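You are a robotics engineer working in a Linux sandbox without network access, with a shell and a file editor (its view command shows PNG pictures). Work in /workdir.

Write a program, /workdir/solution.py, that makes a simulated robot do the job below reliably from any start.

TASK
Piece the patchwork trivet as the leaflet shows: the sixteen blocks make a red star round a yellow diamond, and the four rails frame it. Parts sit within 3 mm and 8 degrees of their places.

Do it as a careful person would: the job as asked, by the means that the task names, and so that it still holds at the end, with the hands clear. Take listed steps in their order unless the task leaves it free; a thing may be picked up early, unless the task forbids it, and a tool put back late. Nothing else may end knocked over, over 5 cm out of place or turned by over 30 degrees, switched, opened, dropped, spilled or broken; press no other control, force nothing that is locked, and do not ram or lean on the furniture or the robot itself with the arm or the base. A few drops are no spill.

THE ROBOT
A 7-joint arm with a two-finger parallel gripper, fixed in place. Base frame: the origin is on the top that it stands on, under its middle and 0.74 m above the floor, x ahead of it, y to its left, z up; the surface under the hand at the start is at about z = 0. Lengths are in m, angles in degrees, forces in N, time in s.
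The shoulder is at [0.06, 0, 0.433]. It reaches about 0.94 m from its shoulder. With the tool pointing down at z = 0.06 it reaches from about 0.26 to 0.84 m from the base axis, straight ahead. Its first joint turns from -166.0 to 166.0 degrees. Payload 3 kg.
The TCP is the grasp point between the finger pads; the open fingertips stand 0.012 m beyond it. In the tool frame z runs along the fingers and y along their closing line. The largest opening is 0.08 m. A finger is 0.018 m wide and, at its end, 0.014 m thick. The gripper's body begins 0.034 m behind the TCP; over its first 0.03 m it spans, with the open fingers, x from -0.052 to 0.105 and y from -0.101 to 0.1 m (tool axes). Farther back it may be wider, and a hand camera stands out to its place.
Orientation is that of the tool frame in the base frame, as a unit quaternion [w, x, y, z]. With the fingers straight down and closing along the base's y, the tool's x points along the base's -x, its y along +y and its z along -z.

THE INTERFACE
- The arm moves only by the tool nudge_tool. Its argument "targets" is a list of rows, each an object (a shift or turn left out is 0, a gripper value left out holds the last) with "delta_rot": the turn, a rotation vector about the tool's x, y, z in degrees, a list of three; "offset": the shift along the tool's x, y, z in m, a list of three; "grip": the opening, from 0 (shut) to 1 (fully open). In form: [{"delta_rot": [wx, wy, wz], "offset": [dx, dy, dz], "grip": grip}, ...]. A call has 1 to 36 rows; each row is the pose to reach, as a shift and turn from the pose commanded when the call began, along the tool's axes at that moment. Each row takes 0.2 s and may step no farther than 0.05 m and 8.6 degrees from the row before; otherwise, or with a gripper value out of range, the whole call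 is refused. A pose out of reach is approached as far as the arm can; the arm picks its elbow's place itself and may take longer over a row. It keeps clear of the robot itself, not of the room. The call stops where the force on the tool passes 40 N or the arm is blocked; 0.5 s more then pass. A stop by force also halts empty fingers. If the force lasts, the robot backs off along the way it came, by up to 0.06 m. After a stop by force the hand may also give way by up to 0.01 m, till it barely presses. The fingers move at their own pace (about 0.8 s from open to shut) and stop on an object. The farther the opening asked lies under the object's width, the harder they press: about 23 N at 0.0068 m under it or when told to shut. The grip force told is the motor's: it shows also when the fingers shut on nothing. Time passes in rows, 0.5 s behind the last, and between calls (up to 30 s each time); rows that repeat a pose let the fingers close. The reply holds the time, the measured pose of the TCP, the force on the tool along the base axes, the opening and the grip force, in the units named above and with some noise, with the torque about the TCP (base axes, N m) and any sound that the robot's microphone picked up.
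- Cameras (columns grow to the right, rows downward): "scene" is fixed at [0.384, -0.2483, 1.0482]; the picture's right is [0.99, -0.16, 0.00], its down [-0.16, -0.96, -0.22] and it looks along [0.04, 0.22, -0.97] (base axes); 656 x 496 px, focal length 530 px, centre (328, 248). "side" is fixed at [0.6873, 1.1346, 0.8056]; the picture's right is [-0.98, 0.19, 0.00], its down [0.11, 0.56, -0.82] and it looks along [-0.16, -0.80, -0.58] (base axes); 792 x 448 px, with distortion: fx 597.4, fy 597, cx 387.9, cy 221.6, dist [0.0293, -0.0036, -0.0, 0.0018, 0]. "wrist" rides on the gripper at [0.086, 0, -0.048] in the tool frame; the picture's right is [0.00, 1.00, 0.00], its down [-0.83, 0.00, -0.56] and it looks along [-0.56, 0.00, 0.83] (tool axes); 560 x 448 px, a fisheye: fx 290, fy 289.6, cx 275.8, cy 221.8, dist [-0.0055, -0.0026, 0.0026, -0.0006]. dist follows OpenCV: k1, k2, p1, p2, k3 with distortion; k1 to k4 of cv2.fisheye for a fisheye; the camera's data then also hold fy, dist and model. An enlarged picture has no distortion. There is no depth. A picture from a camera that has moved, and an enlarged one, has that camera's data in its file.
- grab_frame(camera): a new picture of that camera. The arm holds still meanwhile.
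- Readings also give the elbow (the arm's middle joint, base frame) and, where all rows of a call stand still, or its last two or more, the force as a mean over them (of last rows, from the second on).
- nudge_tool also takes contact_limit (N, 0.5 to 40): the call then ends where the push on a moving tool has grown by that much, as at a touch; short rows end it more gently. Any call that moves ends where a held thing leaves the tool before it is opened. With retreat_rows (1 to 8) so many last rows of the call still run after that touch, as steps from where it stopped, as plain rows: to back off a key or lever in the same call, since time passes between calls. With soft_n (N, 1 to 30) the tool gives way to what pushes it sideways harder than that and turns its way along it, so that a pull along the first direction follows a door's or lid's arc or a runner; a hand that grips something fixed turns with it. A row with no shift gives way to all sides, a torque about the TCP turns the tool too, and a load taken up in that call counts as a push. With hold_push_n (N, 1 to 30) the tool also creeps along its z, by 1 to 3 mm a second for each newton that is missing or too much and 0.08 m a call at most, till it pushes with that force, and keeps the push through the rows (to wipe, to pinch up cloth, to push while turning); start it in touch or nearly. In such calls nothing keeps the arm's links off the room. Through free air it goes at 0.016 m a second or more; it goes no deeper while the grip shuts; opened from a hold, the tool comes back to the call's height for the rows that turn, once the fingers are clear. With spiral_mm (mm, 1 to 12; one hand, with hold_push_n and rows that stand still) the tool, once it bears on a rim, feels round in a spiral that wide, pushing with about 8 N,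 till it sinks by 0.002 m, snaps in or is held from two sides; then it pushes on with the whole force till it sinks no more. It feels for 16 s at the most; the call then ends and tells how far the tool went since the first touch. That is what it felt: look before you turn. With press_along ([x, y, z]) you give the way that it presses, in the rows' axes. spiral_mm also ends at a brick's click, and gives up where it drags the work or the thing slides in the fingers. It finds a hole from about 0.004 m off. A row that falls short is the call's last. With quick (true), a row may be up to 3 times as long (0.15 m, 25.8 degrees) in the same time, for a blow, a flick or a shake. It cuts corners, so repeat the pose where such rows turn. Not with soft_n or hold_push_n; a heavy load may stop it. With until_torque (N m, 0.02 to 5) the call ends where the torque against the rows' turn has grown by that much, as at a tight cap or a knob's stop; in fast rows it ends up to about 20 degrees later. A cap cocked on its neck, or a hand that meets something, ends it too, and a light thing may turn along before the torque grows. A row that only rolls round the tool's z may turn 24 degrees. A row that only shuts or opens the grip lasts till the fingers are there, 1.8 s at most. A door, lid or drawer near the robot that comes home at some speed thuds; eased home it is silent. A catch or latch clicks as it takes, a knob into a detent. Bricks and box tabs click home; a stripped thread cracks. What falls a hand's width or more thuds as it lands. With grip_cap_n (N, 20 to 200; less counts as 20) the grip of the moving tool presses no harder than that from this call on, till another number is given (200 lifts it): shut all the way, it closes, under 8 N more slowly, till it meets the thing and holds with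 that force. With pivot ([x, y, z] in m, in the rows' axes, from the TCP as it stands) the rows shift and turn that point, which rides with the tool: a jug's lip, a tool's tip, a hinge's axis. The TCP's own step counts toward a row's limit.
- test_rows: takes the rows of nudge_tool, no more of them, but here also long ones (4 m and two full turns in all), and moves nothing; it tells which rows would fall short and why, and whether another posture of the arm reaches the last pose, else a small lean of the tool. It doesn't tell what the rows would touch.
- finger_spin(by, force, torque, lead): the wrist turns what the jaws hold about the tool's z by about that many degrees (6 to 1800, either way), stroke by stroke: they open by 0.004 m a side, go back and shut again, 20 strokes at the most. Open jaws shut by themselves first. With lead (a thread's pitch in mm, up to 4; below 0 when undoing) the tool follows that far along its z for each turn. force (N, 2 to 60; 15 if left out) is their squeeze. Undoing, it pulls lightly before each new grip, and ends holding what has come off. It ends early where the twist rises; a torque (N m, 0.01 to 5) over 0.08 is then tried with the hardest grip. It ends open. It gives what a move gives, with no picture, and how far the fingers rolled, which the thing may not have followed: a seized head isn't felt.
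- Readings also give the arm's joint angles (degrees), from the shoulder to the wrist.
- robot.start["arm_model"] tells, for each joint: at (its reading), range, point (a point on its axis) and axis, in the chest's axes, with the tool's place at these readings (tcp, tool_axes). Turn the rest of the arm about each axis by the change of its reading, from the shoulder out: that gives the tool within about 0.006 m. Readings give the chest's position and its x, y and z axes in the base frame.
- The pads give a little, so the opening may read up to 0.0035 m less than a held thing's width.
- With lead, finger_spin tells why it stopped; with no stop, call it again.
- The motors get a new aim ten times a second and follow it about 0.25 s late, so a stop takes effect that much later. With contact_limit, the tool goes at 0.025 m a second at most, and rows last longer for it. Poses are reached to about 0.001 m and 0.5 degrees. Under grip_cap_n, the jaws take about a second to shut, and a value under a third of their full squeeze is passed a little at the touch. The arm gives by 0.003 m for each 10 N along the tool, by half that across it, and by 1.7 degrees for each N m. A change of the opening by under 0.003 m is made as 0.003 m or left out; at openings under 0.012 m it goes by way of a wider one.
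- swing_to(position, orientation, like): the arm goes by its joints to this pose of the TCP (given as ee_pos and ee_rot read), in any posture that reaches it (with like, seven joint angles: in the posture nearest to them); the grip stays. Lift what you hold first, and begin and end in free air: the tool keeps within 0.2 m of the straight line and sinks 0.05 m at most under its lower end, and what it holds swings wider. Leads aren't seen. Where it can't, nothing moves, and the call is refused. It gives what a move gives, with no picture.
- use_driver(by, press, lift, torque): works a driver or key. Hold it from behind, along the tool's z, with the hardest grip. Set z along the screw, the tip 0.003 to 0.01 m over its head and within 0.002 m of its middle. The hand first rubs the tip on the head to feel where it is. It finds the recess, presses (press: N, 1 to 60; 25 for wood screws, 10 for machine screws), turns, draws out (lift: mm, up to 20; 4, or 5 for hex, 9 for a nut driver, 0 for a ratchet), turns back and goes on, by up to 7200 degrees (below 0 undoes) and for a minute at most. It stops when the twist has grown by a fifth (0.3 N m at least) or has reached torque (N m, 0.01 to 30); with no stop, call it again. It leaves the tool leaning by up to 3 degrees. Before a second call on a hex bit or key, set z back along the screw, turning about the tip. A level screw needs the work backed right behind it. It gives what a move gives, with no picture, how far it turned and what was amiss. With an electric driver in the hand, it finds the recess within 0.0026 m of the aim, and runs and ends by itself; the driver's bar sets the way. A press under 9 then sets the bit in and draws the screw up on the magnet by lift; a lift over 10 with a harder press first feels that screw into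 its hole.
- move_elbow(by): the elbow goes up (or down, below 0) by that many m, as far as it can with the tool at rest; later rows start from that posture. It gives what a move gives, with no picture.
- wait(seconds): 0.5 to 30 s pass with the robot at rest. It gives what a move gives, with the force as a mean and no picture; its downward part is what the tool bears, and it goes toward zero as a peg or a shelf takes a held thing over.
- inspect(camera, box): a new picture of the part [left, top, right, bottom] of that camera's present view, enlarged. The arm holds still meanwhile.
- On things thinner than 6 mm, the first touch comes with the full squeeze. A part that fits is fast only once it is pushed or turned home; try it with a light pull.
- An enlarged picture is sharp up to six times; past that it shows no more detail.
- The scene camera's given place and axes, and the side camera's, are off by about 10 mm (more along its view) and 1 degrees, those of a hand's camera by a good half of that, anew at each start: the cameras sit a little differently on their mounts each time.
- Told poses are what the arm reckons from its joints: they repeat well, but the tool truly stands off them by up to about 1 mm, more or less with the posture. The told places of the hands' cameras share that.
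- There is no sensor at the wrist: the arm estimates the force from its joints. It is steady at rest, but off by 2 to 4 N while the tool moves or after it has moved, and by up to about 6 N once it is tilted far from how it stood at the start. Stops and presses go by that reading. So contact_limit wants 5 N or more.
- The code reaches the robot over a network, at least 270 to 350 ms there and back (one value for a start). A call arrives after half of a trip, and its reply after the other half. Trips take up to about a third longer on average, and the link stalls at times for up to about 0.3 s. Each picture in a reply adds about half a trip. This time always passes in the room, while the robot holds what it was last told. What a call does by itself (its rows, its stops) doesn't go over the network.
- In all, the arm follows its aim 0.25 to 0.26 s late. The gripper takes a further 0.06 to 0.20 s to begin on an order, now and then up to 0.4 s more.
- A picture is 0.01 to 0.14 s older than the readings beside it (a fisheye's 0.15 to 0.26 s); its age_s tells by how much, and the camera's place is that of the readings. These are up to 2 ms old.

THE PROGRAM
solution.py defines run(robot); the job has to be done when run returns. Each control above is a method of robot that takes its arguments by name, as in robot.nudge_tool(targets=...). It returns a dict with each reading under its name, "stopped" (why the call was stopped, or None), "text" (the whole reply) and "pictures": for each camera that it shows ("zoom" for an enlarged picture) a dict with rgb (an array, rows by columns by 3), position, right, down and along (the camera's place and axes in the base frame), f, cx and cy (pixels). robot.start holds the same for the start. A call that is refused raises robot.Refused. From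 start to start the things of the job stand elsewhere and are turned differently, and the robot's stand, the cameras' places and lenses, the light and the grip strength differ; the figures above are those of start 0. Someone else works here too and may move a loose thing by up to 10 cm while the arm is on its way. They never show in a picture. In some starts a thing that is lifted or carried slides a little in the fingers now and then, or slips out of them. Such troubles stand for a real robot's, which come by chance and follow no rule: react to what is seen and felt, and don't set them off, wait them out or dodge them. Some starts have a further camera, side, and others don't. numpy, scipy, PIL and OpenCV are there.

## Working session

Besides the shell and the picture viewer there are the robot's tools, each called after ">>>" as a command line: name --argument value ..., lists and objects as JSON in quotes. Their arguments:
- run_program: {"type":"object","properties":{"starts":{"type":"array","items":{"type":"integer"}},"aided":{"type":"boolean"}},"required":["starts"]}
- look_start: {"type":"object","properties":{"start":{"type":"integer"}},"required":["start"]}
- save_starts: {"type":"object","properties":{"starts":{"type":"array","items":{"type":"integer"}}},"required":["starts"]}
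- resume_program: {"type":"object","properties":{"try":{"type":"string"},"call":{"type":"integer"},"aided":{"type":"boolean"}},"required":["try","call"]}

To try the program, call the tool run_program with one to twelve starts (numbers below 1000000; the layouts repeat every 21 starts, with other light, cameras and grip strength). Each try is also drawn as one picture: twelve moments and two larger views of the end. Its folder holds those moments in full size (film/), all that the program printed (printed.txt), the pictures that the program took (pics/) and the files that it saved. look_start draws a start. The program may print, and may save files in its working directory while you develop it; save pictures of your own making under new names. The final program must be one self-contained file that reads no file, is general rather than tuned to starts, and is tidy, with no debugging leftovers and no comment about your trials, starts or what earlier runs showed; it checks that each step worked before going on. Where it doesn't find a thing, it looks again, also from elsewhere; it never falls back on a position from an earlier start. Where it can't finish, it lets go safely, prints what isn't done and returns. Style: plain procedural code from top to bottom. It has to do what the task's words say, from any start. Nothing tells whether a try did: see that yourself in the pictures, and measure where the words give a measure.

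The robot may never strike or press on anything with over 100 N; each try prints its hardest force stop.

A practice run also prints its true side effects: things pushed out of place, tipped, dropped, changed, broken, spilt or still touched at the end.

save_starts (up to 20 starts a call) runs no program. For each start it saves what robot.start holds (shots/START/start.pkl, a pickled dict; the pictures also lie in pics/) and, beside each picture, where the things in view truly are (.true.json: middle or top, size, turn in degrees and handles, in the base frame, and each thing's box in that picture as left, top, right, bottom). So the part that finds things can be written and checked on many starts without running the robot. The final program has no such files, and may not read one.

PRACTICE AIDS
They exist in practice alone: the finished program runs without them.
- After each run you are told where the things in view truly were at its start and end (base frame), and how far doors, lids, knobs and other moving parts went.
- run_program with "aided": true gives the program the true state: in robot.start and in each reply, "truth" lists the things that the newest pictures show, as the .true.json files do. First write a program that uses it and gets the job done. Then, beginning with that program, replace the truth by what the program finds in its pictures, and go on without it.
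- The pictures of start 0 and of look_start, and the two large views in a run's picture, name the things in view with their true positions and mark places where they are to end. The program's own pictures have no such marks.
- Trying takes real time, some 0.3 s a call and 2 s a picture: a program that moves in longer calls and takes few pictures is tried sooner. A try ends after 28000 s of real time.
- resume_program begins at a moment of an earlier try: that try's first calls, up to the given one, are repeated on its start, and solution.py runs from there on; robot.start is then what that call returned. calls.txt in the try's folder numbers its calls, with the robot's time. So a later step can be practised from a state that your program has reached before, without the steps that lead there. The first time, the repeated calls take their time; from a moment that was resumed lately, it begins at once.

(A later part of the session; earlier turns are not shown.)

>>> resume_program --try "017_start25" --call 671

```text
start 25: the program ran to its end; ended at 1340 s after 179 calls; force stops 0; side effects: qt rail3 is still touched; picture: runs/019_start25/film.png
truly, at the start (base frame, m): trivet backboard middle [0.536, 0.048, 0.013], turned -132.0 degrees; cream quilt block middle [0.811, 0.32, 0.015], turned 134.0 degrees; red and cream quilt block middle [0.644, 0.398, 0.015], turned -137.0 degrees; red and cream quilt block middle [0.752, 0.39, 0.015], turned 43.0 degrees; cream quilt block middle [0.6, 0.224, 0.015], turned -176.0 degrees; red and cream quilt block middle [0.787, 0.193, 0.015], turned 76.0 degrees; blue and yellow quilt block middle [0.34, -0.028, 0.015], turned -40.0 degrees; blue and yellow quilt block middle [0.872, 0.225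, 0.015], turned -131.0 degrees; red and cream quilt block middle [0.698, 0.313, 0.015], turned 46.0 degrees; red and cream quilt block middle [0.751, 0.26, 0.015], turned 42.0 degrees; blue and yellow quilt block middle [0.394, -0.08, 0.015], turned 47.0 degrees; blue and yellow quilt block middle [0.297, 0.048, 0.015], turned -126.0 degrees; red and cream quilt block middle [0.739, 0.129, 0.015], turned -167.0 degrees; cream quilt block middle [0.449, -0.131, 0.015], turned 137.0 degrees; red and cream quilt block middle [0.691, 0.2, 0.015], turned -137.0 degrees; red and cream quilt block middle [0.705, 0.426, 0.015], turned -47.0 degrees
truly, at the end (base frame, m): trivet backboard middle [0.514, 0.069, 0.013], turned -130.0 degrees; cream quilt block middle [0.418, 0.06, 0.018], turned 140.0 degrees; red and cream quilt block middle [0.453, 0.031, 0.018], turned -130.0 degrees; red and cream quilt block middle [0.446, 0.096, 0.018], turned 50.0 degrees; cream quilt block middle [0.612, 0.078, 0.018], turned 140.0 degrees; red and cream quilt block middle [0.577, 0.107, 0.018], turned 50.0 degrees; blue and yellow quilt block middle [0.518, 0.036, 0.018], turned 50.0 degrees; blue and yellow quilt block middle [0.482, 0.065, 0.018], turned -40.0 degrees; red and cream quilt block middle [0.54, 0.136, 0.018], turned -40.0 degrees; red and cream quilt block middle [0.489, 0.001, 0.018], turned 140.0 degrees; blue and yellow quilt block middle [0.547, 0.071, 0.018], turned 141.0 degrees; blue and yellow quilt block middle [0.512, 0.102, 0.018], turned -130.0 degrees; red and cream quilt block middle [0.553, 0.007, 0.018], turned -39.0 degrees; cream quilt block middle [0.524, -0.028, 0.018], turned 141.0 degrees; red and cream quilt block middle [0.583, 0.043, 0.018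], turned -129.0 degrees; red and cream quilt block middle [0.476, 0.131, 0.018], turned 140.0 degrees
sway (0, 0, 0) (-0.2 0.6 22.8 y180.0 t0.3) -> (-0.2 0.4 3.6 y180.0 t0.1) False [-0.1, 1.0, 0.5] pitch change 0.3
plain (0, 0, 0) (-0.5 -0.0 21.5 y179.8 t0.3) -> (-0.1 0.2 5.1 y180.0 t0.3) False [-0.5, 0.7, 0.3] pitch change 0.0
sway (1.2, 0, 0) (1.0 -0.0 22.6 y179.8 t0.5) -> (1.3 0.3 4.7 y179.8 t0.5) False [-0.5, 0.6, -0.6] pitch change 0.5
plain (1.2, 0, 0) (1.3 -0.1 21.9 y180.0 t0.2) -> (1.0 0.2 4.9 y179.9 t0.2) False [1.8, 0.8, 0.6] pitch change 1.3
sway (-1.2, 0, 0) (-1.3 0.0 22.6 y-180.0 t0.2) -> (-0.6 1.0 13.7 y-179.9 t0.2) True [1.5, 1.8, 1.0] pitch change 0.2
plain (-1.2, 0, 0) (-1.1 0.3 22.2 y-179.8 t0.5) -> (-1.0 -1.1 14.4 y-179.9 t0.2) True [-1.3, 0.5, -0.2] pitch change 0.0
sway (0, -1.2, 0) (0.0 -1.4 22.3 y-179.9 t0.3) -> (0.9 -0.6 4.9 y179.7 t0.1) False [-2.4, -1.0, -0.1] pitch change 0.0
plain (0, -1.2, 0) (-0.1 -0.9 22.0 y-180.0 t0.1) -> (-0.3 -0.9 13.6 y-180.0 t0.2) True [-0.6, 0.2, 0.0] pitch change 0.0
sway (0, 1.2, 0) (-0.3 1.1 22.0 y-180.0 t0.2) -> (-0.1 0.8 4.8 y179.9 t0.1) False [0.5, 0.7, -1.2] pitch change 0.1
plain (0, 1.2, 0) (-0.2 1.4 21.6 y179.9 t0.1) -> (-0.1 0.8 13.6 y179.9 t0.0) True [0.0, 0.5, 0.7] pitch change 0.1
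sway (0, 0, 0.7) (0.2 -0.4 22.2 y-179.2 t0.3) -> (0.3 -0.0 5.3 y-179.5 t0.2) False [-1.5, -0.6, 0.5] pitch change 1.6
plain (0, 0, 0.7) (-0.2 0.2 21.6 y-179.2 t0.4) -> (-1.1 -0.4 14.0 y-179.2 t0.3) True [0.1, -0.4, 0.9] pitch change 0.4
sway (0, 0, -0.7) (-0.3 -0.3 22.2 y179.4 t0.1) -> (-0.0 -0.4 4.1 y179.1 t0.2) False [-0.1, -0.4, -0.3] pitch change 0.2
plain (0, 0, -0.7) (-0.2 -0.3 22.2 y179.4 t0.2) -> (0.2 0.1 4.7 y179.4 t0.2) False [0.1, 0.4, -0.6] pitch change 0.6
sway (2, 0, 0) (2.0 -0.2 22.1 y-179.8 t0.2) -> (1.3 -0.4 5.1 y-179.8 t0.2) False [0.0, 1.8, -0.3] pitch change 0.3
plain (2, 0, 0) (2.4 0.1 21.8 y-179.8 t0.2) -> (2.7 0.9 14.7 y-179.8 t0.2) True [0.3, -0.3, -0.6] pitch change 0.3
sway (-2, 0, 0) (-2.1 -0.5 22.6 y179.8 t0.2) -> (-1.6 -0.4 4.6 y-180.0 t0.2) False [0.6, 1.0, -0.1] pitch change 0.0
plain (-2, 0, 0) (-2.2 -0.3 21.4 y179.9 t0.1) -> (-2.3 -0.4 14.8 y179.9 t0.1) True [-0.4, -0.9, 2.0] pitch change 0.2
sway (0, 2, 0) (-0.6 2.7 21.6 y179.8 t0.1) -> (-0.1 1.8 5.2 y179.9 t0.2) False [1.3, 3.3, 0.6] pitch change 0.1
plain (0, 2, 0) (-0.3 2.0 22.3 y179.9 t0.1) -> (-0.5 1.2 14.0 y179.8 t0.1) True [-0.8, 1.0, 0.4] pitch change 0.1
```

```bash
cd /workdir && wc -l src/*.py && cat build.sh && ls runs | tail -20 && cat src/a_head.py src/b_cam.py
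```

```text
  141 src/a_head.py
  192 src/b_cam.py
  119 src/c_board.py
  103 src/d_map.py
  222 src/e_parts.py
  325 src/f_arm.py
  188 src/g_survey.py
  282 src/h_job.py
  330 src/i_seat.py
 1902 total
#!/bin/bash
cd /workdir; cat src/[a-z]_*.py > solution.py
for n in "$@"; do cat dev/$n.py >> solution.py; done
python -m pyflakes solution.py 2>/dev/null; python -c "import ast;ast.parse(open('solution.py').read())"
006_start0
007_start14
007_start20
007_start4
007_start7
008_start0
009_start0
010_start0
011_start0
012_start0
013_start0
014_start0
015_start0
015_start7
016_start0
016_start7
017_start25
017_start28
018_start28
019_start25
"""Piece the patchwork trivet: sixteen blocks row by row, then the four rails.

Everything is measured with the hand camera. Poses are 4x4 matrices in the base frame.
"""
import itertools

import cv2
import numpy as np
from scipy import ndimage
from scipy.optimize import least_squares
from scipy.spatial.transform import Rotation

# The kit, in metres. A part's frame is at the middle of its top face, z up; the
# coloured corner of a block (red or blue) lies towards (+x, +y). A block that lies
# upside down shows bare wood with a hole, and its kind is "blank".
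BOARD_HALF, BOARD_THICK = 0.1148, 0.011
PITCH = 0.046
BLOCK_HALF, BLOCK_THICK, PAINT_HALF, SOCKET_RADIUS = 0.0225, 0.014, 0.0217, 0.0045
RAIL_HALF, RAIL_THICK = (0.103, 0.011), 0.014
RAIL_SEAT, HOLE_X, HOLE_RADIUS = (-0.0112, 0.1037), 0.075, 0.0043
MAT_THICK = 0.008
PEG_GRIP = 0.051  # across the two tall pegs at a corner
SHORT_PEG, TALL_PEG = (0.0042, 0.0062, 0.002), (0.0037, 0.0162, 0.0015)  # radius, height, chamfer

# The robot.
SHOULDER = np.array([0.06, 0.0, 0.433])
TIP, FULL_OPEN, SWAY = 0.012, 0.08, 0.0015
CAMERA_AT, CAMERA_LEAN = (0.086, 0.0, -0.048), 34.2
HAND_BOXES = (((-0.021, -0.102, -0.11), (0.021, 0.102, -0.035)), ((0.075, -0.015, -0.087), (0.108, 0.015, -0.047)),
              ((0.03, -0.007, -0.095), (0.07, 0.007, -0.066)), ((-0.053, -0.025, -0.085), (-0.027, 0.025, -0.045)))
PLATE = (-0.2, -0.135, 0.074), (0.155, 0.215, 0.103)  # the arm stands on it, and it overhangs the table
COLUMN_RADIUS, PEDESTAL_RADIUS = 0.075, 0.115

S = {}  # what is known so far: the latest readings, the parts, the map


# ---------------------------------------------------------------- geometry

def pose(at=(0, 0, 0), turn=(0, 0, 0)):
    """A pose from a place and a rotation vector in degrees."""
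    T = np.eye(4)
    T[:3, :3] = Rotation.from_rotvec(np.array(turn, float), degrees=True).as_matrix()
    T[:3, 3] = at
    return T


def spin(degrees):
    return pose(turn=(0, 0, degrees))


def inverse(T):
    return np.linalg.inv(T)


def raised(T, height):
    return pose((0, 0, height)) @ T


def carry(T, points):
    return np.asarray(points) @ T[:3, :3].T + T[:3, 3]


def carry_all(poses, points):
    """Points (P, 3) or (N, P, 3) carried by each of N poses."""
    return points @ poses[:, :3, :3].transpose(0, 2, 1) + poses[:, None, :3, 3]


def rotation_of(T):
    return Rotation.from_matrix(T[:3, :3]).as_rotvec(degrees=True)


def yaw_of(T):
    return np.degrees(np.arctan2(T[..., 1, 0], T[..., 0, 0]))


def tilt_of(T):
    return np.degrees(np.arccos(min(1.0, abs(T[2, 2]))))


def wrap(angle, period=360):
    return (angle + period / 2) % period - period / 2


def apart(A, B):
    """Level distance between two poses."""
    return np.linalg.norm(A[:2, 3] - B[:2, 3])


def azimuth(point):
    return np.degrees(np.arctan2(point[..., 1] - SHOULDER[1], point[..., 0] - SHOULDER[0]))


def radius_of(point):
    return np.linalg.norm(point[..., :2] - SHOULDER[:2], axis=-1)


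def hand_pose(at, yaw, lean=0.0):
    """Fingers down, the camera's side towards yaw, leaning about the closing line."""
    return pose(at, (0, 0, yaw)) @ pose(turn=(180, 0, 0)) @ pose(turn=(0, lean, 0))


def polar(radius, angle, z):
    return SHOULDER[0] + radius * np.cos(np.radians(angle)), radius * np.sin(np.radians(angle)), z


def camera_on_hand():
    return pose(CAMERA_AT, (0, -CAMERA_LEAN, 0)) @ spin(90)


def levelled(T, z):
    return pose((T[0, 3], T[1, 3], z), (0, 0, yaw_of(T)))


def like_turns(kind):
    """The turns after which a part looks the same."""
    return {"cream": (0, 90, 180, 270), "rail": (0, 180)}.get(kind, (0,))


def half_size(kind):
    """Half length, half width and thickness of a part."""
    return (*RAIL_HALF, RAIL_THICK) if kind == "rail" else (BLOCK_HALF, BLOCK_HALF, BLOCK_THICK)


def box_of(kind, T):
    hx, hy, thick = half_size(kind)
    return T, np.array([-hx, -hy, -thick]), np.array([hx, hy, 0.0])


def box_points(low, high, step):
    """Points on a box's surface."""
    ticks = [np.linspace(a, b, int(np.ceil((b - a) / step - 1e-6)) + 1) for a, b in zip(low, high)]
    grid = np.stack(np.meshgrid(*ticks), -1).reshape(-1, 3)
    return grid[(np.isclose(grid, low) | np.isclose(grid, high)).any(1)]


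def box_distance(points, T, low, high):
    local = (points - T[:3, 3]) @ T[:3, :3]
    gap = np.maximum(low - local, local - high)
    return np.linalg.norm(np.maximum(gap, 0), axis=-1) + np.minimum(gap.max(-1), 0)


# ---------------------------------------------------------------- pictures

def make_view(picture, opening):
    told = np.eye(4)
    u, _, vt = np.linalg.svd(np.column_stack([picture[k] for k in ("right", "down", "along")]))
    told[:3, :3], told[:3, 3] = u @ vt, picture["position"]
    return {"rgb": np.ascontiguousarray(picture["rgb"]), "told": told, "opening": opening,
            "hand": told @ inverse(camera_on_hand()),
            "focal": np.array([picture["f"], picture.get("fy", picture["f"])]),
            "centre": np.array([picture["cx"], picture["cy"]]) - 0.5,
            "dist": picture["dist"] if picture.get("model") == "fisheye" else None}


def camera_of(view):
    """Where the camera truly was: its told pose, corrected by the measured mounting."""
    return view["told"] @ S["mount"]


def project(view, points):
    c = carry(inverse(camera_of(view)), points)
    if view["dist"] is None:
        scale = 1 / np.maximum(c[..., 2], 1e-6)
    else:
        r = np.hypot(c[..., 0], c[..., 1]) + 1e-12
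        t = np.arctan2(r, c[..., 2])
        k, t2 = view["dist"], np.minimum(t * t, 2.0)
        scale = t * (1 + t2 * (k[0] + t2 * (k[1] + t2 * (k[2] + t2 * k[3])))) / r
    return c[..., :2] * scale[..., None] * view["focal"] + view["centre"]


def finger_boxes(hand, opening):
    boxes = []
    for side in (-1, 1):
        for y0, y1, z0, z1 in ((0, 0.015, -0.009, TIP), (0.008, 0.024, -0.02, -0.004), (0.016, 0.034, -0.04, -0.014)):
            ys = sorted((side * (opening / 2 + y0), side * (opening / 2 + y1)))
            boxes.append((hand, np.array([-0.0095, ys[0], z0]), np.array([0.0095, ys[1], z1])))
    return boxes


def hidden(eye, points, boxes, margin):
    """Which points have one of the boxes between them and the eye."""
    out = np.zeros(points.shape[:-1], bool)
    for T, low, high in boxes:
        back = inverse(T)
        start = carry(back, eye)
        way = carry(back, points) - start
        way[np.abs(way) < 1e-9] = 1e-9
        a, b = (low - margin - start) / way, (high + margin - start) / way
        enter, leave = np.minimum(a, b).max(-1), np.maximum(a, b).min(-1)
        out |= (enter < leave) & (enter < 1) & (leave > 0)
    return out


def usable_pixels(view):
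    """The part of a picture that shows the room: not the hand, nor the lens's dark rim."""
    if "usable" not in view:
        rows, columns = view["rgb"].shape[:2]
        mask = np.zeros((rows, columns), np.uint8)
        mask[2:-2, 2:-2] = 1
        body = (view["hand"], np.array([-0.03, -0.1, -0.09]), np.array([0.03, 0.1, -0.033]))
        grid = np.stack(np.meshgrid([0, 1], np.linspace(0, 1, 9), [0, 1]), -1).reshape(-1, 3)
        for T, low, high in finger_boxes(view["hand"], view["opening"]) + [body]:
            margin = 0.001 if S.get("calibrated") else 0.007
            outline = project(view, carry(T, low - margin + grid * (high - low + 2 * margin)))
            cv2.fillConvexPoly(mask, cv2.convexHull(np.clip(outline, -2e4, 2e4).astype(np.int32)), 0)
        if view["dist"] is not None:
            v, u = np.ogrid[:rows, :columns]
            mask[np.hypot(u - view["centre"][0], v - view["centre"][1]) > 1.06 * view["focal"][0]] = 0
        view["usable"] = mask
    return view["usable"]


def sample(image, uv, how=cv2.INTER_LINEAR):
    uv = np.asarray(uv, np.float32)
    return cv2.remap(image, uv.reshape(-1, uv.shape[-2], 2), None, how)


def plan_view(view, T, half, step):
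    """The picture laid flat on the xy plane of T (columns along x, rows along y), and where it is valid."""
    n = int(round(half / step / 4))
    ticks = (np.arange(2 * n + 1) - n) * 4 * step
    x, y = np.meshgrid(ticks, ticks)
    coarse = project(view, carry(T, np.stack([x, y, 0 * x], -1))).astype(np.float32)
    fine = np.arange(8 * n + 1, dtype=np.float32) / 4
    uv = cv2.remap(np.clip(coarse, -1e4, 1e4), *np.meshgrid(fine, fine), cv2.INTER_LINEAR)
    shrink = step * view["focal"][0] / np.linalg.norm(camera_of(view)[:3, 3] - T[:3, 3])
    rgb = cv2.GaussianBlur(view["rgb"], (0, 0), shrink / 2) if shrink > 1.5 else view["rgb"]
    return sample(rgb, uv), sample(usable_pixels(view), uv, cv2.INTER_NEAREST) > 0


def plan_point(T, image, step, pixel):
    middle = (image.shape[0] - 1) / 2
    return carry(T, [(pixel[0] - middle) * step, (pixel[1] - middle) * step, 0.0])


def ratio(rgb, a, b):
    """How far channel a exceeds channel b, whatever the brightness."""
    rgb = np.asarray(rgb, np.float32)
    return (rgb[..., a] - rgb[..., b]) / (rgb[..., a] + rgb[..., b] + 12)


def colours_of(view):
    """The picture, weighted so that paint stands out against bare wood."""
    return view["rgb"].astype(np.float32) * np.float32([0.6, 0.8, 1.2])


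def lightness(rgb):
    return np.log(rgb[..., 0] + np.float32(12))


def is_green(rgb):
    return (ratio(rgb, 1, 0) > 0.06) & (ratio(rgb, 1, 2) > -0.03)


# ---------------------------------------------------------------- fitting a model's edges to a picture

def segment(a, b, inward, count, trim=0.1):
    """Points along a straight edge, each with its direction and the way into the plain side."""
    t = np.linspace(trim, 1 - trim, count)[:, None]
    a, b = np.array(a, float), np.array(b, float)
    return np.stack(np.broadcast_arrays(a + t * (b - a), (b - a) / np.linalg.norm(b - a), np.array(inward, float)), 1)


def circle(x, radius):
    """Points round a hole on the x axis, in the same form."""
    angles = np.linspace(0, 2 * np.pi, 16, endpoint=False)
    out = np.column_stack([np.cos(angles), np.sin(angles), 0 * angles])
    return np.stack([out * radius + (x, 0, 0), np.cross(out, (0, 0, 1)), out], 1)


def turned(edges, degrees):
    return edges @ spin(degrees)[:3, :3].T


def measure_edges(view, T, edges, feature, floor, reach, boxes):
    """Walk from the plain side across each edge and find the first clear change of colour."""
    points = carry(T, edges[:, 0])
    uv = project(view, points)
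    along = project(view, points + 1e-4 * edges[:, 1] @ T[:3, :3].T) - uv
    inward = project(view, points + 1e-4 * edges[:, 2] @ T[:3, :3].T) - uv
    along /= np.linalg.norm(along, axis=1, keepdims=True) + 1e-12
    normal = along[:, ::-1] * (1, -1)
    stretch = (normal * inward).sum(1) / 1e-4
    normal *= -np.sign(stretch)[:, None]
    span = np.clip(np.abs(stretch) * reach, 3.5, 45)
    t = np.arange(-np.ceil(span.max()) - 1, np.ceil(span.max()) + 1.1, 0.5)
    lines = uv[:, None] + normal[:, None] * t[:, None]
    inside = np.abs(t) <= span[:, None]
    profile = sum(sample(feature, lines + along[:, None] * k).reshape(len(uv), len(t), -1) for k in (-2, -1, 0, 1, 2)) / 5
    slope = ndimage.gaussian_filter1d(profile, 1.5, axis=1, order=1) * 2
    slope = (np.linalg.norm(slope, axis=2) if slope.shape[2] > 1 else -slope[..., 0]) * inside
    peaks = (slope >= np.roll(slope, 1, 1)) & (slope > np.roll(slope, -1, 1))
    peaks &= slope > np.maximum(floor, 0.35 * slope.max(1, keepdims=True))
    k = np.clip(peaks.argmax(1), 1, len(t) - 2)
    a, b, c = (slope[np.arange(len(uv)), k + d] for d in (-1, 0, 1))
    offset = t[k] + 0.25 * (a - c) / np.minimum(a - 2 * b + c, -1e-9)
    seen = (sample(usable_pixels(view), lines, cv2.INTER_NEAREST) > 0) | ~inside
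    seen = seen.all(1) & ~hidden(camera_of(view)[:3, 3], points, boxes, 0.0007)
    return seen, peaks.any(1), uv + normal * offset[:, None], normal


def fit_edges(view, T, model, reaches, spread, boxes=()):
    """Refine pose T so that the model's edges meet the picture's.

    model(T) lists (edges, feature image, weakest slope); spread is how far T may be off
    (x, y, z, then turns). Returns the pose and the share of the visible edge points that fit.
    """
    first, spread, change = T, np.array(spread, float), np.zeros(6)
    for reach in reaches:
        groups = [(e[:, 0], *measure_edges(view, T, e, f, floor, reach, boxes)) for e, f, floor in model(T)]
        points, seen, found, goal, normal = (np.concatenate(column) for column in zip(*groups))
        use = seen & found
        if use.sum() < 12:
            return first, 0.0
        points, goal, normal = points[use], goal[use], normal[use]
        pixel = np.median(np.linalg.norm(carry(T, points) - camera_of(view)[:3, 3], axis=1)) / view["focal"][0]
        tolerance = max(0.5, 0.00008 / pixel)

        def misfit(x):
            moved = first @ pose(x[:3] * spread[:3], x[3:] * spread[3:])
            return ((project(view, carry(moved, points)) - goal) * normal).sum(1)

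        for softness in np.geomspace(max(tolerance, reach / pixel / 2), tolerance, 5):
            error = misfit(change)
            slopes = np.column_stack([misfit(change + 1e-3 * d) - error for d in np.eye(6)]) / 1e-3
            weight = 1 / (1 + (error / softness) ** 2) ** 2 / softness ** 2
            stiffness = slopes.T @ (slopes * weight[:, None]) + np.eye(6)
            change = change - np.linalg.solve(stiffness, slopes.T @ (weight * error) + change)
        T = first @ pose(change[:3] * spread[:3], change[3:] * spread[3:])
    return T, (np.abs(misfit(change)) < 2.5 * tolerance).sum() / seen.sum()
```

```bash
cd /workdir && cat src/c_board.py src/d_map.py
```

```text
# ---------------------------------------------------------------- the board

def seats():
    """Every part's kind and place on the board, in the leaflet's order (the board's +y is its top)."""
    out = []
    for y in (1.5, 0.5, -0.5, -1.5):
        for x in (-1.5, -0.5, 0.5, 1.5):
            rim_x, rim_y = abs(x) > 1, abs(y) > 1
            kind = "cream" if rim_x and rim_y else "red" if rim_x or rim_y else "blue"
            corner = np.sign(x) * (-1 if rim_x else 1), np.sign(y) * (-1 if rim_y else 1)
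            turn = np.degrees(np.arctan2(corner[1], corner[0])) - 45
            out.append({"kind": kind, "at": pose((x * PITCH, y * PITCH, BLOCK_THICK), (0, 0, turn)), "filled": False})
    for side in range(4):
        out.append({"kind": "rail", "at": spin(90 * side) @ pose((*RAIL_SEAT, RAIL_THICK)), "filled": False})
    return out


def free_pegs():
    pegs = []
    for seat in S["seats"]:
        if seat["filled"]:
            continue
        if seat["kind"] == "rail":
            pegs += [(carry(seat["at"], (x, 0, 0))[:2], TALL_PEG) for x in (-HOLE_X, HOLE_X)]
        else:
            pegs.append((seat["at"][:2, 3], SHORT_PEG))
    return pegs


def peg_outline(eye, at, radius, height, chamfer):
    """Points of a peg's outline as seen from the eye, all in the board's frame."""
    angles = np.linspace(0, 2 * np.pi, 36, endpoint=False)
    ring = np.column_stack([np.cos(angles), np.sin(angles), 0 * angles])
    points = np.vstack([ring * r + (*at, z) for r, z in ((radius, 0), (radius, height - chamfer), (radius - chamfer, height))])
    sight = np.array([*at, height / 2]) - eye
    sight /= np.linalg.norm(sight)
    across = np.cross(sight, (0.001, 0, 1))
    across /= np.linalg.norm(across)
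    outward = ring[::3] @ np.array([across, np.cross(sight, across), sight])
    rays = (points - eye) / ((points - eye) @ sight)[:, None]
    return np.stack([points[(rays @ outward.T).argmax(0)], np.cross(sight, outward), outward], 1)


def board_model(view):
    green = cv2.GaussianBlur(ratio(view["rgb"], 1, 0), (0, 0), 0.6)
    seam = segment((-PAINT_HALF, PAINT_HALF, 0), (PAINT_HALF, -PAINT_HALF, 0), (0.707, 0.707, 0), 6, 0.2)
    seams = [seam @ seat["at"][:3, :3].T + [seat["at"][:3, 3], (0, 0, 0), (0, 0, 0)]
             for seat in S["seats"] if seat["filled"] and seat["kind"] in ("red", "blue")]
    seams = [(np.concatenate(seams), colours_of(view), 2.5)] if seams else []

    def model(T):
        eye = carry(inverse(T), camera_of(view)[:3, 3])
        edges = [peg_outline(eye, at, *size) for at, size in free_pegs()]
        for side in range(0, 360, 90):
            if turned(eye, -side)[1] < BOARD_HALF - 0.005:
                top = segment((-BOARD_HALF, BOARD_HALF, -0.0004), (BOARD_HALF, BOARD_HALF, -0.0004), (0, -1, 0), 24, 0.04)
                edges.append(turned(top, side))
        return [(np.concatenate(edges), green, 0.012)] + seams
    return model


def seated_boxes(T):
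    return [box_of(seat["kind"], T @ seat["at"]) for seat in S["seats"] if seat["filled"]]


def board_pattern(step):
    """What the board should now look like from above: green, red and blue, and a rim that is not green."""
    n = int(0.135 / step)
    x, y = np.meshgrid(*[np.arange(-n, n + 1) * step] * 2)
    pattern = np.zeros((*x.shape, 3), np.float32)
    pattern[..., 0] = np.where(np.maximum(abs(x), abs(y)) < BOARD_HALF, 1, -1)
    for seat in S["seats"]:
        if seat["filled"]:
            local = carry(inverse(seat["at"]), np.stack([x, y, 0 * x], -1))
            hx, hy, _ = half_size(seat["kind"])
            covered = (abs(local[..., 0]) < hx) & (abs(local[..., 1]) < hy)
            pattern[covered] = -0.5
            if seat["kind"] in ("red", "blue"):
                pattern[covered & (local[..., 0] + local[..., 1] > 0), 1 if seat["kind"] == "red" else 2] = 1
    return pattern


def spot_board(view, near, half, yaws):
    """Rough pose of the board within half of near, and how well it matches (1 is perfect)."""
    step, plane = 0.004, pose((near[0], near[1], S["level"]))
    rgb, valid = plan_view(view, plane, half + 0.17, step)
    colours = np.dstack([is_green(rgb), ratio(rgb, 0, 1) > 0.33, ratio(rgb, 2, 1) > 0.15]) * valid[..., None]
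    pattern = np.pad(board_pattern(step), ((8, 8), (8, 8), (0, 0)))
    middle, best = (len(pattern) - 1) / 2, (-np.inf, None)
    for yaw in yaws:
        rotated = cv2.warpAffine(pattern, cv2.getRotationMatrix2D((middle, middle), -yaw, 1), pattern.shape[:2])
        _, score, _, pixel = cv2.minMaxLoc(cv2.matchTemplate(colours.astype(np.float32), rotated, cv2.TM_CCORR))
        if score > best[0]:
            best = score, pose(plan_point(plane, rgb, step, np.add(pixel, middle)), (0, 0, yaw))
    return best[1], best[0] / pattern.clip(0).sum()


def fit_board(view, T, reaches, spread, boxes=()):
    seated = [(at, low, high - (0, 0, 0.001)) for at, low, high in seated_boxes(T)]
    return fit_edges(view, T, board_model(view), reaches, spread, seated + list(boxes))


def solve_mount(views, boards):
    """The camera's mounting for which all views agree on one level board at the known height."""
    corners = np.array([(x, y, 0) for x in (-0.08, 0.08) for y in (-0.08, 0.08)])
    in_camera = [carry(inverse(camera_of(v)) @ T, corners) for v, T in zip(views, boards)]

    def unpack(x):
        return pose(x[:3], x[3:6]), pose((x[6], x[7], S["level"]), (0, 0, x[8]))

    def misfit(x):
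        mount, board = unpack(x)
        gaps = [carry(v["told"] @ mount, c) - carry(board, corners) for v, c in zip(views, in_camera)]
        return np.concatenate([np.ravel(gaps) / 0.0005, x[:3] / 0.01, x[3:6] / 0.6])

    result = least_squares(misfit, [0, 0, 0, 0, 0, 0, *boards[0][:2, 3], yaw_of(boards[0])], loss="soft_l1", x_scale="jac")
    return (*unpack(result.x), 0.0005 * np.sqrt(np.mean(result.fun[:-6] ** 2)))


# ---------------------------------------------------------------- a height map of what stands about

MAP_HALF, MAP_STEP, GRID_CELLS = 1.2, 0.005, 260
LOW_TOP, UNSEEN_TOP = 0.036, 0.31  # the parts stay under the first; all else is taken to reach the second until mapped


def stereo_points(first, second):
    """Points on what two neighbouring views both show."""
    a, b = camera_of(first)[:3, 3], camera_of(second)[:3, 3]
    base, step = np.linalg.norm(b - a), 0.0018
    along = (b - a) / base
    up = np.array([0, 0, 1]) - along[2] * along
    up /= np.linalg.norm(up)
    plane = np.eye(4)
    plane[:3, :3], plane[:3, 3] = np.column_stack([along, np.cross(up, along), up]), (a + b) / 2 - up * a[2]
    (left, valid_left), (right, valid_right) = (plan_view(v, plane, 0.56, step) for v in (first, second))
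    matcher = cv2.StereoSGBM_create(-16, 112, 7, P1=1200, P2=9000, disp12MaxDiff=1, preFilterCap=31,
                                    uniquenessRatio=12, speckleWindowSize=250, speckleRange=1)
    shift = matcher.compute(left, right) / 16.0
    row, column = np.nonzero((shift > -15) & (cv2.erode(valid_left.astype(np.uint8), np.ones((9, 9))) > 0))
    shift = shift[row, column]
    keep = cv2.erode(valid_right.astype(np.uint8), np.ones((9, 9)))[row, np.clip(column - shift, 0, len(left) - 1).astype(int)] > 0
    middle = (len(left) - 1) / 2
    ground = carry(plane, np.column_stack([column - middle, row - middle, 0 * row]) * step)
    return (ground + (a - ground) * (shift * step / (shift * step + base))[:, None])[keep]


def level_out(points):
    """The points shifted up or down so that the table among them lies at height 0."""
    low = points[np.abs(points[:, 2]) < 0.025][::7]
    if len(low) < 500:
        return points
    middle = low.mean(0)
    terms = np.column_stack([(low - middle)[:, :2], np.ones(len(low))])
    plane = np.array([0, 0, np.percentile(low[:, 2], 25)])
    for band in (0.005, 0.004, 0.003, 0.003, 0.002, 0.002):
        above = low[:, 2] - terms @ plane
        near = (above < band) & (above > -2 * band)
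        plane += np.linalg.solve(terms[near].T @ terms[near] + np.diag([1, 1, 1]), terms[near].T @ above[near])
    return points - np.outer((points - middle)[:, :2] @ plane[:2] + plane[2], (0, 0, 1))


def map_cell(points):
    cell = ((points[..., :2] + MAP_HALF) / MAP_STEP).astype(int)
    return tuple(np.moveaxis(np.clip(cell, 0, int(2 * MAP_HALF / MAP_STEP) - 1), -1, 0))


def height_map(views):
    """Per cell, the greatest height that two pairs of views agree on, and the median over all pairs."""
    size = int(2 * MAP_HALF / MAP_STEP)
    layers = []
    for first, second in zip(views, views[1:]):
        points = level_out(stereo_points(first, second))
        layer = np.full((size, size), -1.0, np.float32)
        np.maximum.at(layer, map_cell(points), points[:, 2])
        layers.append(ndimage.median_filter(layer, 3))
    layers = np.sort(layers, axis=0)
    count = np.maximum((layers > -1).sum(0), 2)
    return layers[-2], np.take_along_axis(layers, -(count[None] // 2) - 1, 0)[0]


def build_map(views):
    """Keep the heights, and a grid of distances to everything that is taller than the parts."""
    heights, surface = height_map(views)
    ticks = (np.arange(len(heights)) + 0.5) * MAP_STEP - MAP_HALF
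    x, y = np.meshgrid(ticks, ticks, indexing="ij")
    heights[(x < PLATE[1][0] + 0.03) & (y > PLATE[0][1] - 0.03) & (y < PLATE[1][1] + 0.03)] = -1
    tall = ndimage.binary_opening(heights > LOW_TOP, np.ones((2, 2)))
    patches, _ = ndimage.label(tall)
    tall &= np.bincount(patches.ravel())[patches] > 30
    tops = np.where(tall, heights, 0)
    towering = ndimage.binary_opening(tops > 0.18, np.ones((3, 3)))
    tops[(heights == -1) & (ndimage.distance_transform_edt(~towering) * MAP_STEP < 0.07)] = 0.32
    corner = np.array(map_cell(S["board"][:3, 3])) - GRID_CELLS // 2
    corner = np.clip(corner, 0, len(heights) - GRID_CELLS)
    tops = tops[corner[0]:corner[0] + GRID_CELLS, corner[1]:corner[1] + GRID_CELLS]
    solid = np.minimum(tops, 0.33)[..., None] > (np.arange(84) + 0.5) * MAP_STEP
    distance = ndimage.distance_transform_edt(~solid).astype(np.float32) - 0.5
    distance[solid] = 0.5 - ndimage.distance_transform_cdt(solid, "chessboard")[solid]
    surface[heights == -1] = -1
    S["floor"] = MAT_THICK * ndimage.binary_dilation((surface > MAT_THICK / 2) | (surface == -1), iterations=2)
    S.update(heights=surface, distances=distance * MAP_STEP, grid_origin=np.append(corner * MAP_STEP - MAP_HALF, 0) + MAP_STEP / 2)


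def tall_distance(points):
    if "distances" not in S:
        return points[..., 2] - UNSEEN_TOP
    cells = np.moveaxis((points - S["grid_origin"]) / MAP_STEP, -1, 0)
    above = np.maximum(points[..., 2] - S["distances"].shape[2] * MAP_STEP, 0)
    return ndimage.map_coordinates(S["distances"], cells, order=1, mode="nearest") + above


def floor_distance(points):
    """Height above the table, or above a mat where there may be one."""
    return points[..., 2] - (S["floor"][map_cell(points)] if "floor" in S else MAT_THICK)


def in_sight(eye, point):
    """Whether nothing tall, nor the robot's stand, is between the eye and the point."""
    line = point + (eye - point) * np.linspace(0.06, 1, 40)[:, None]
    return min(tall_distance(line).min() + 0.004, stand_distance(line).min()) > 0
```

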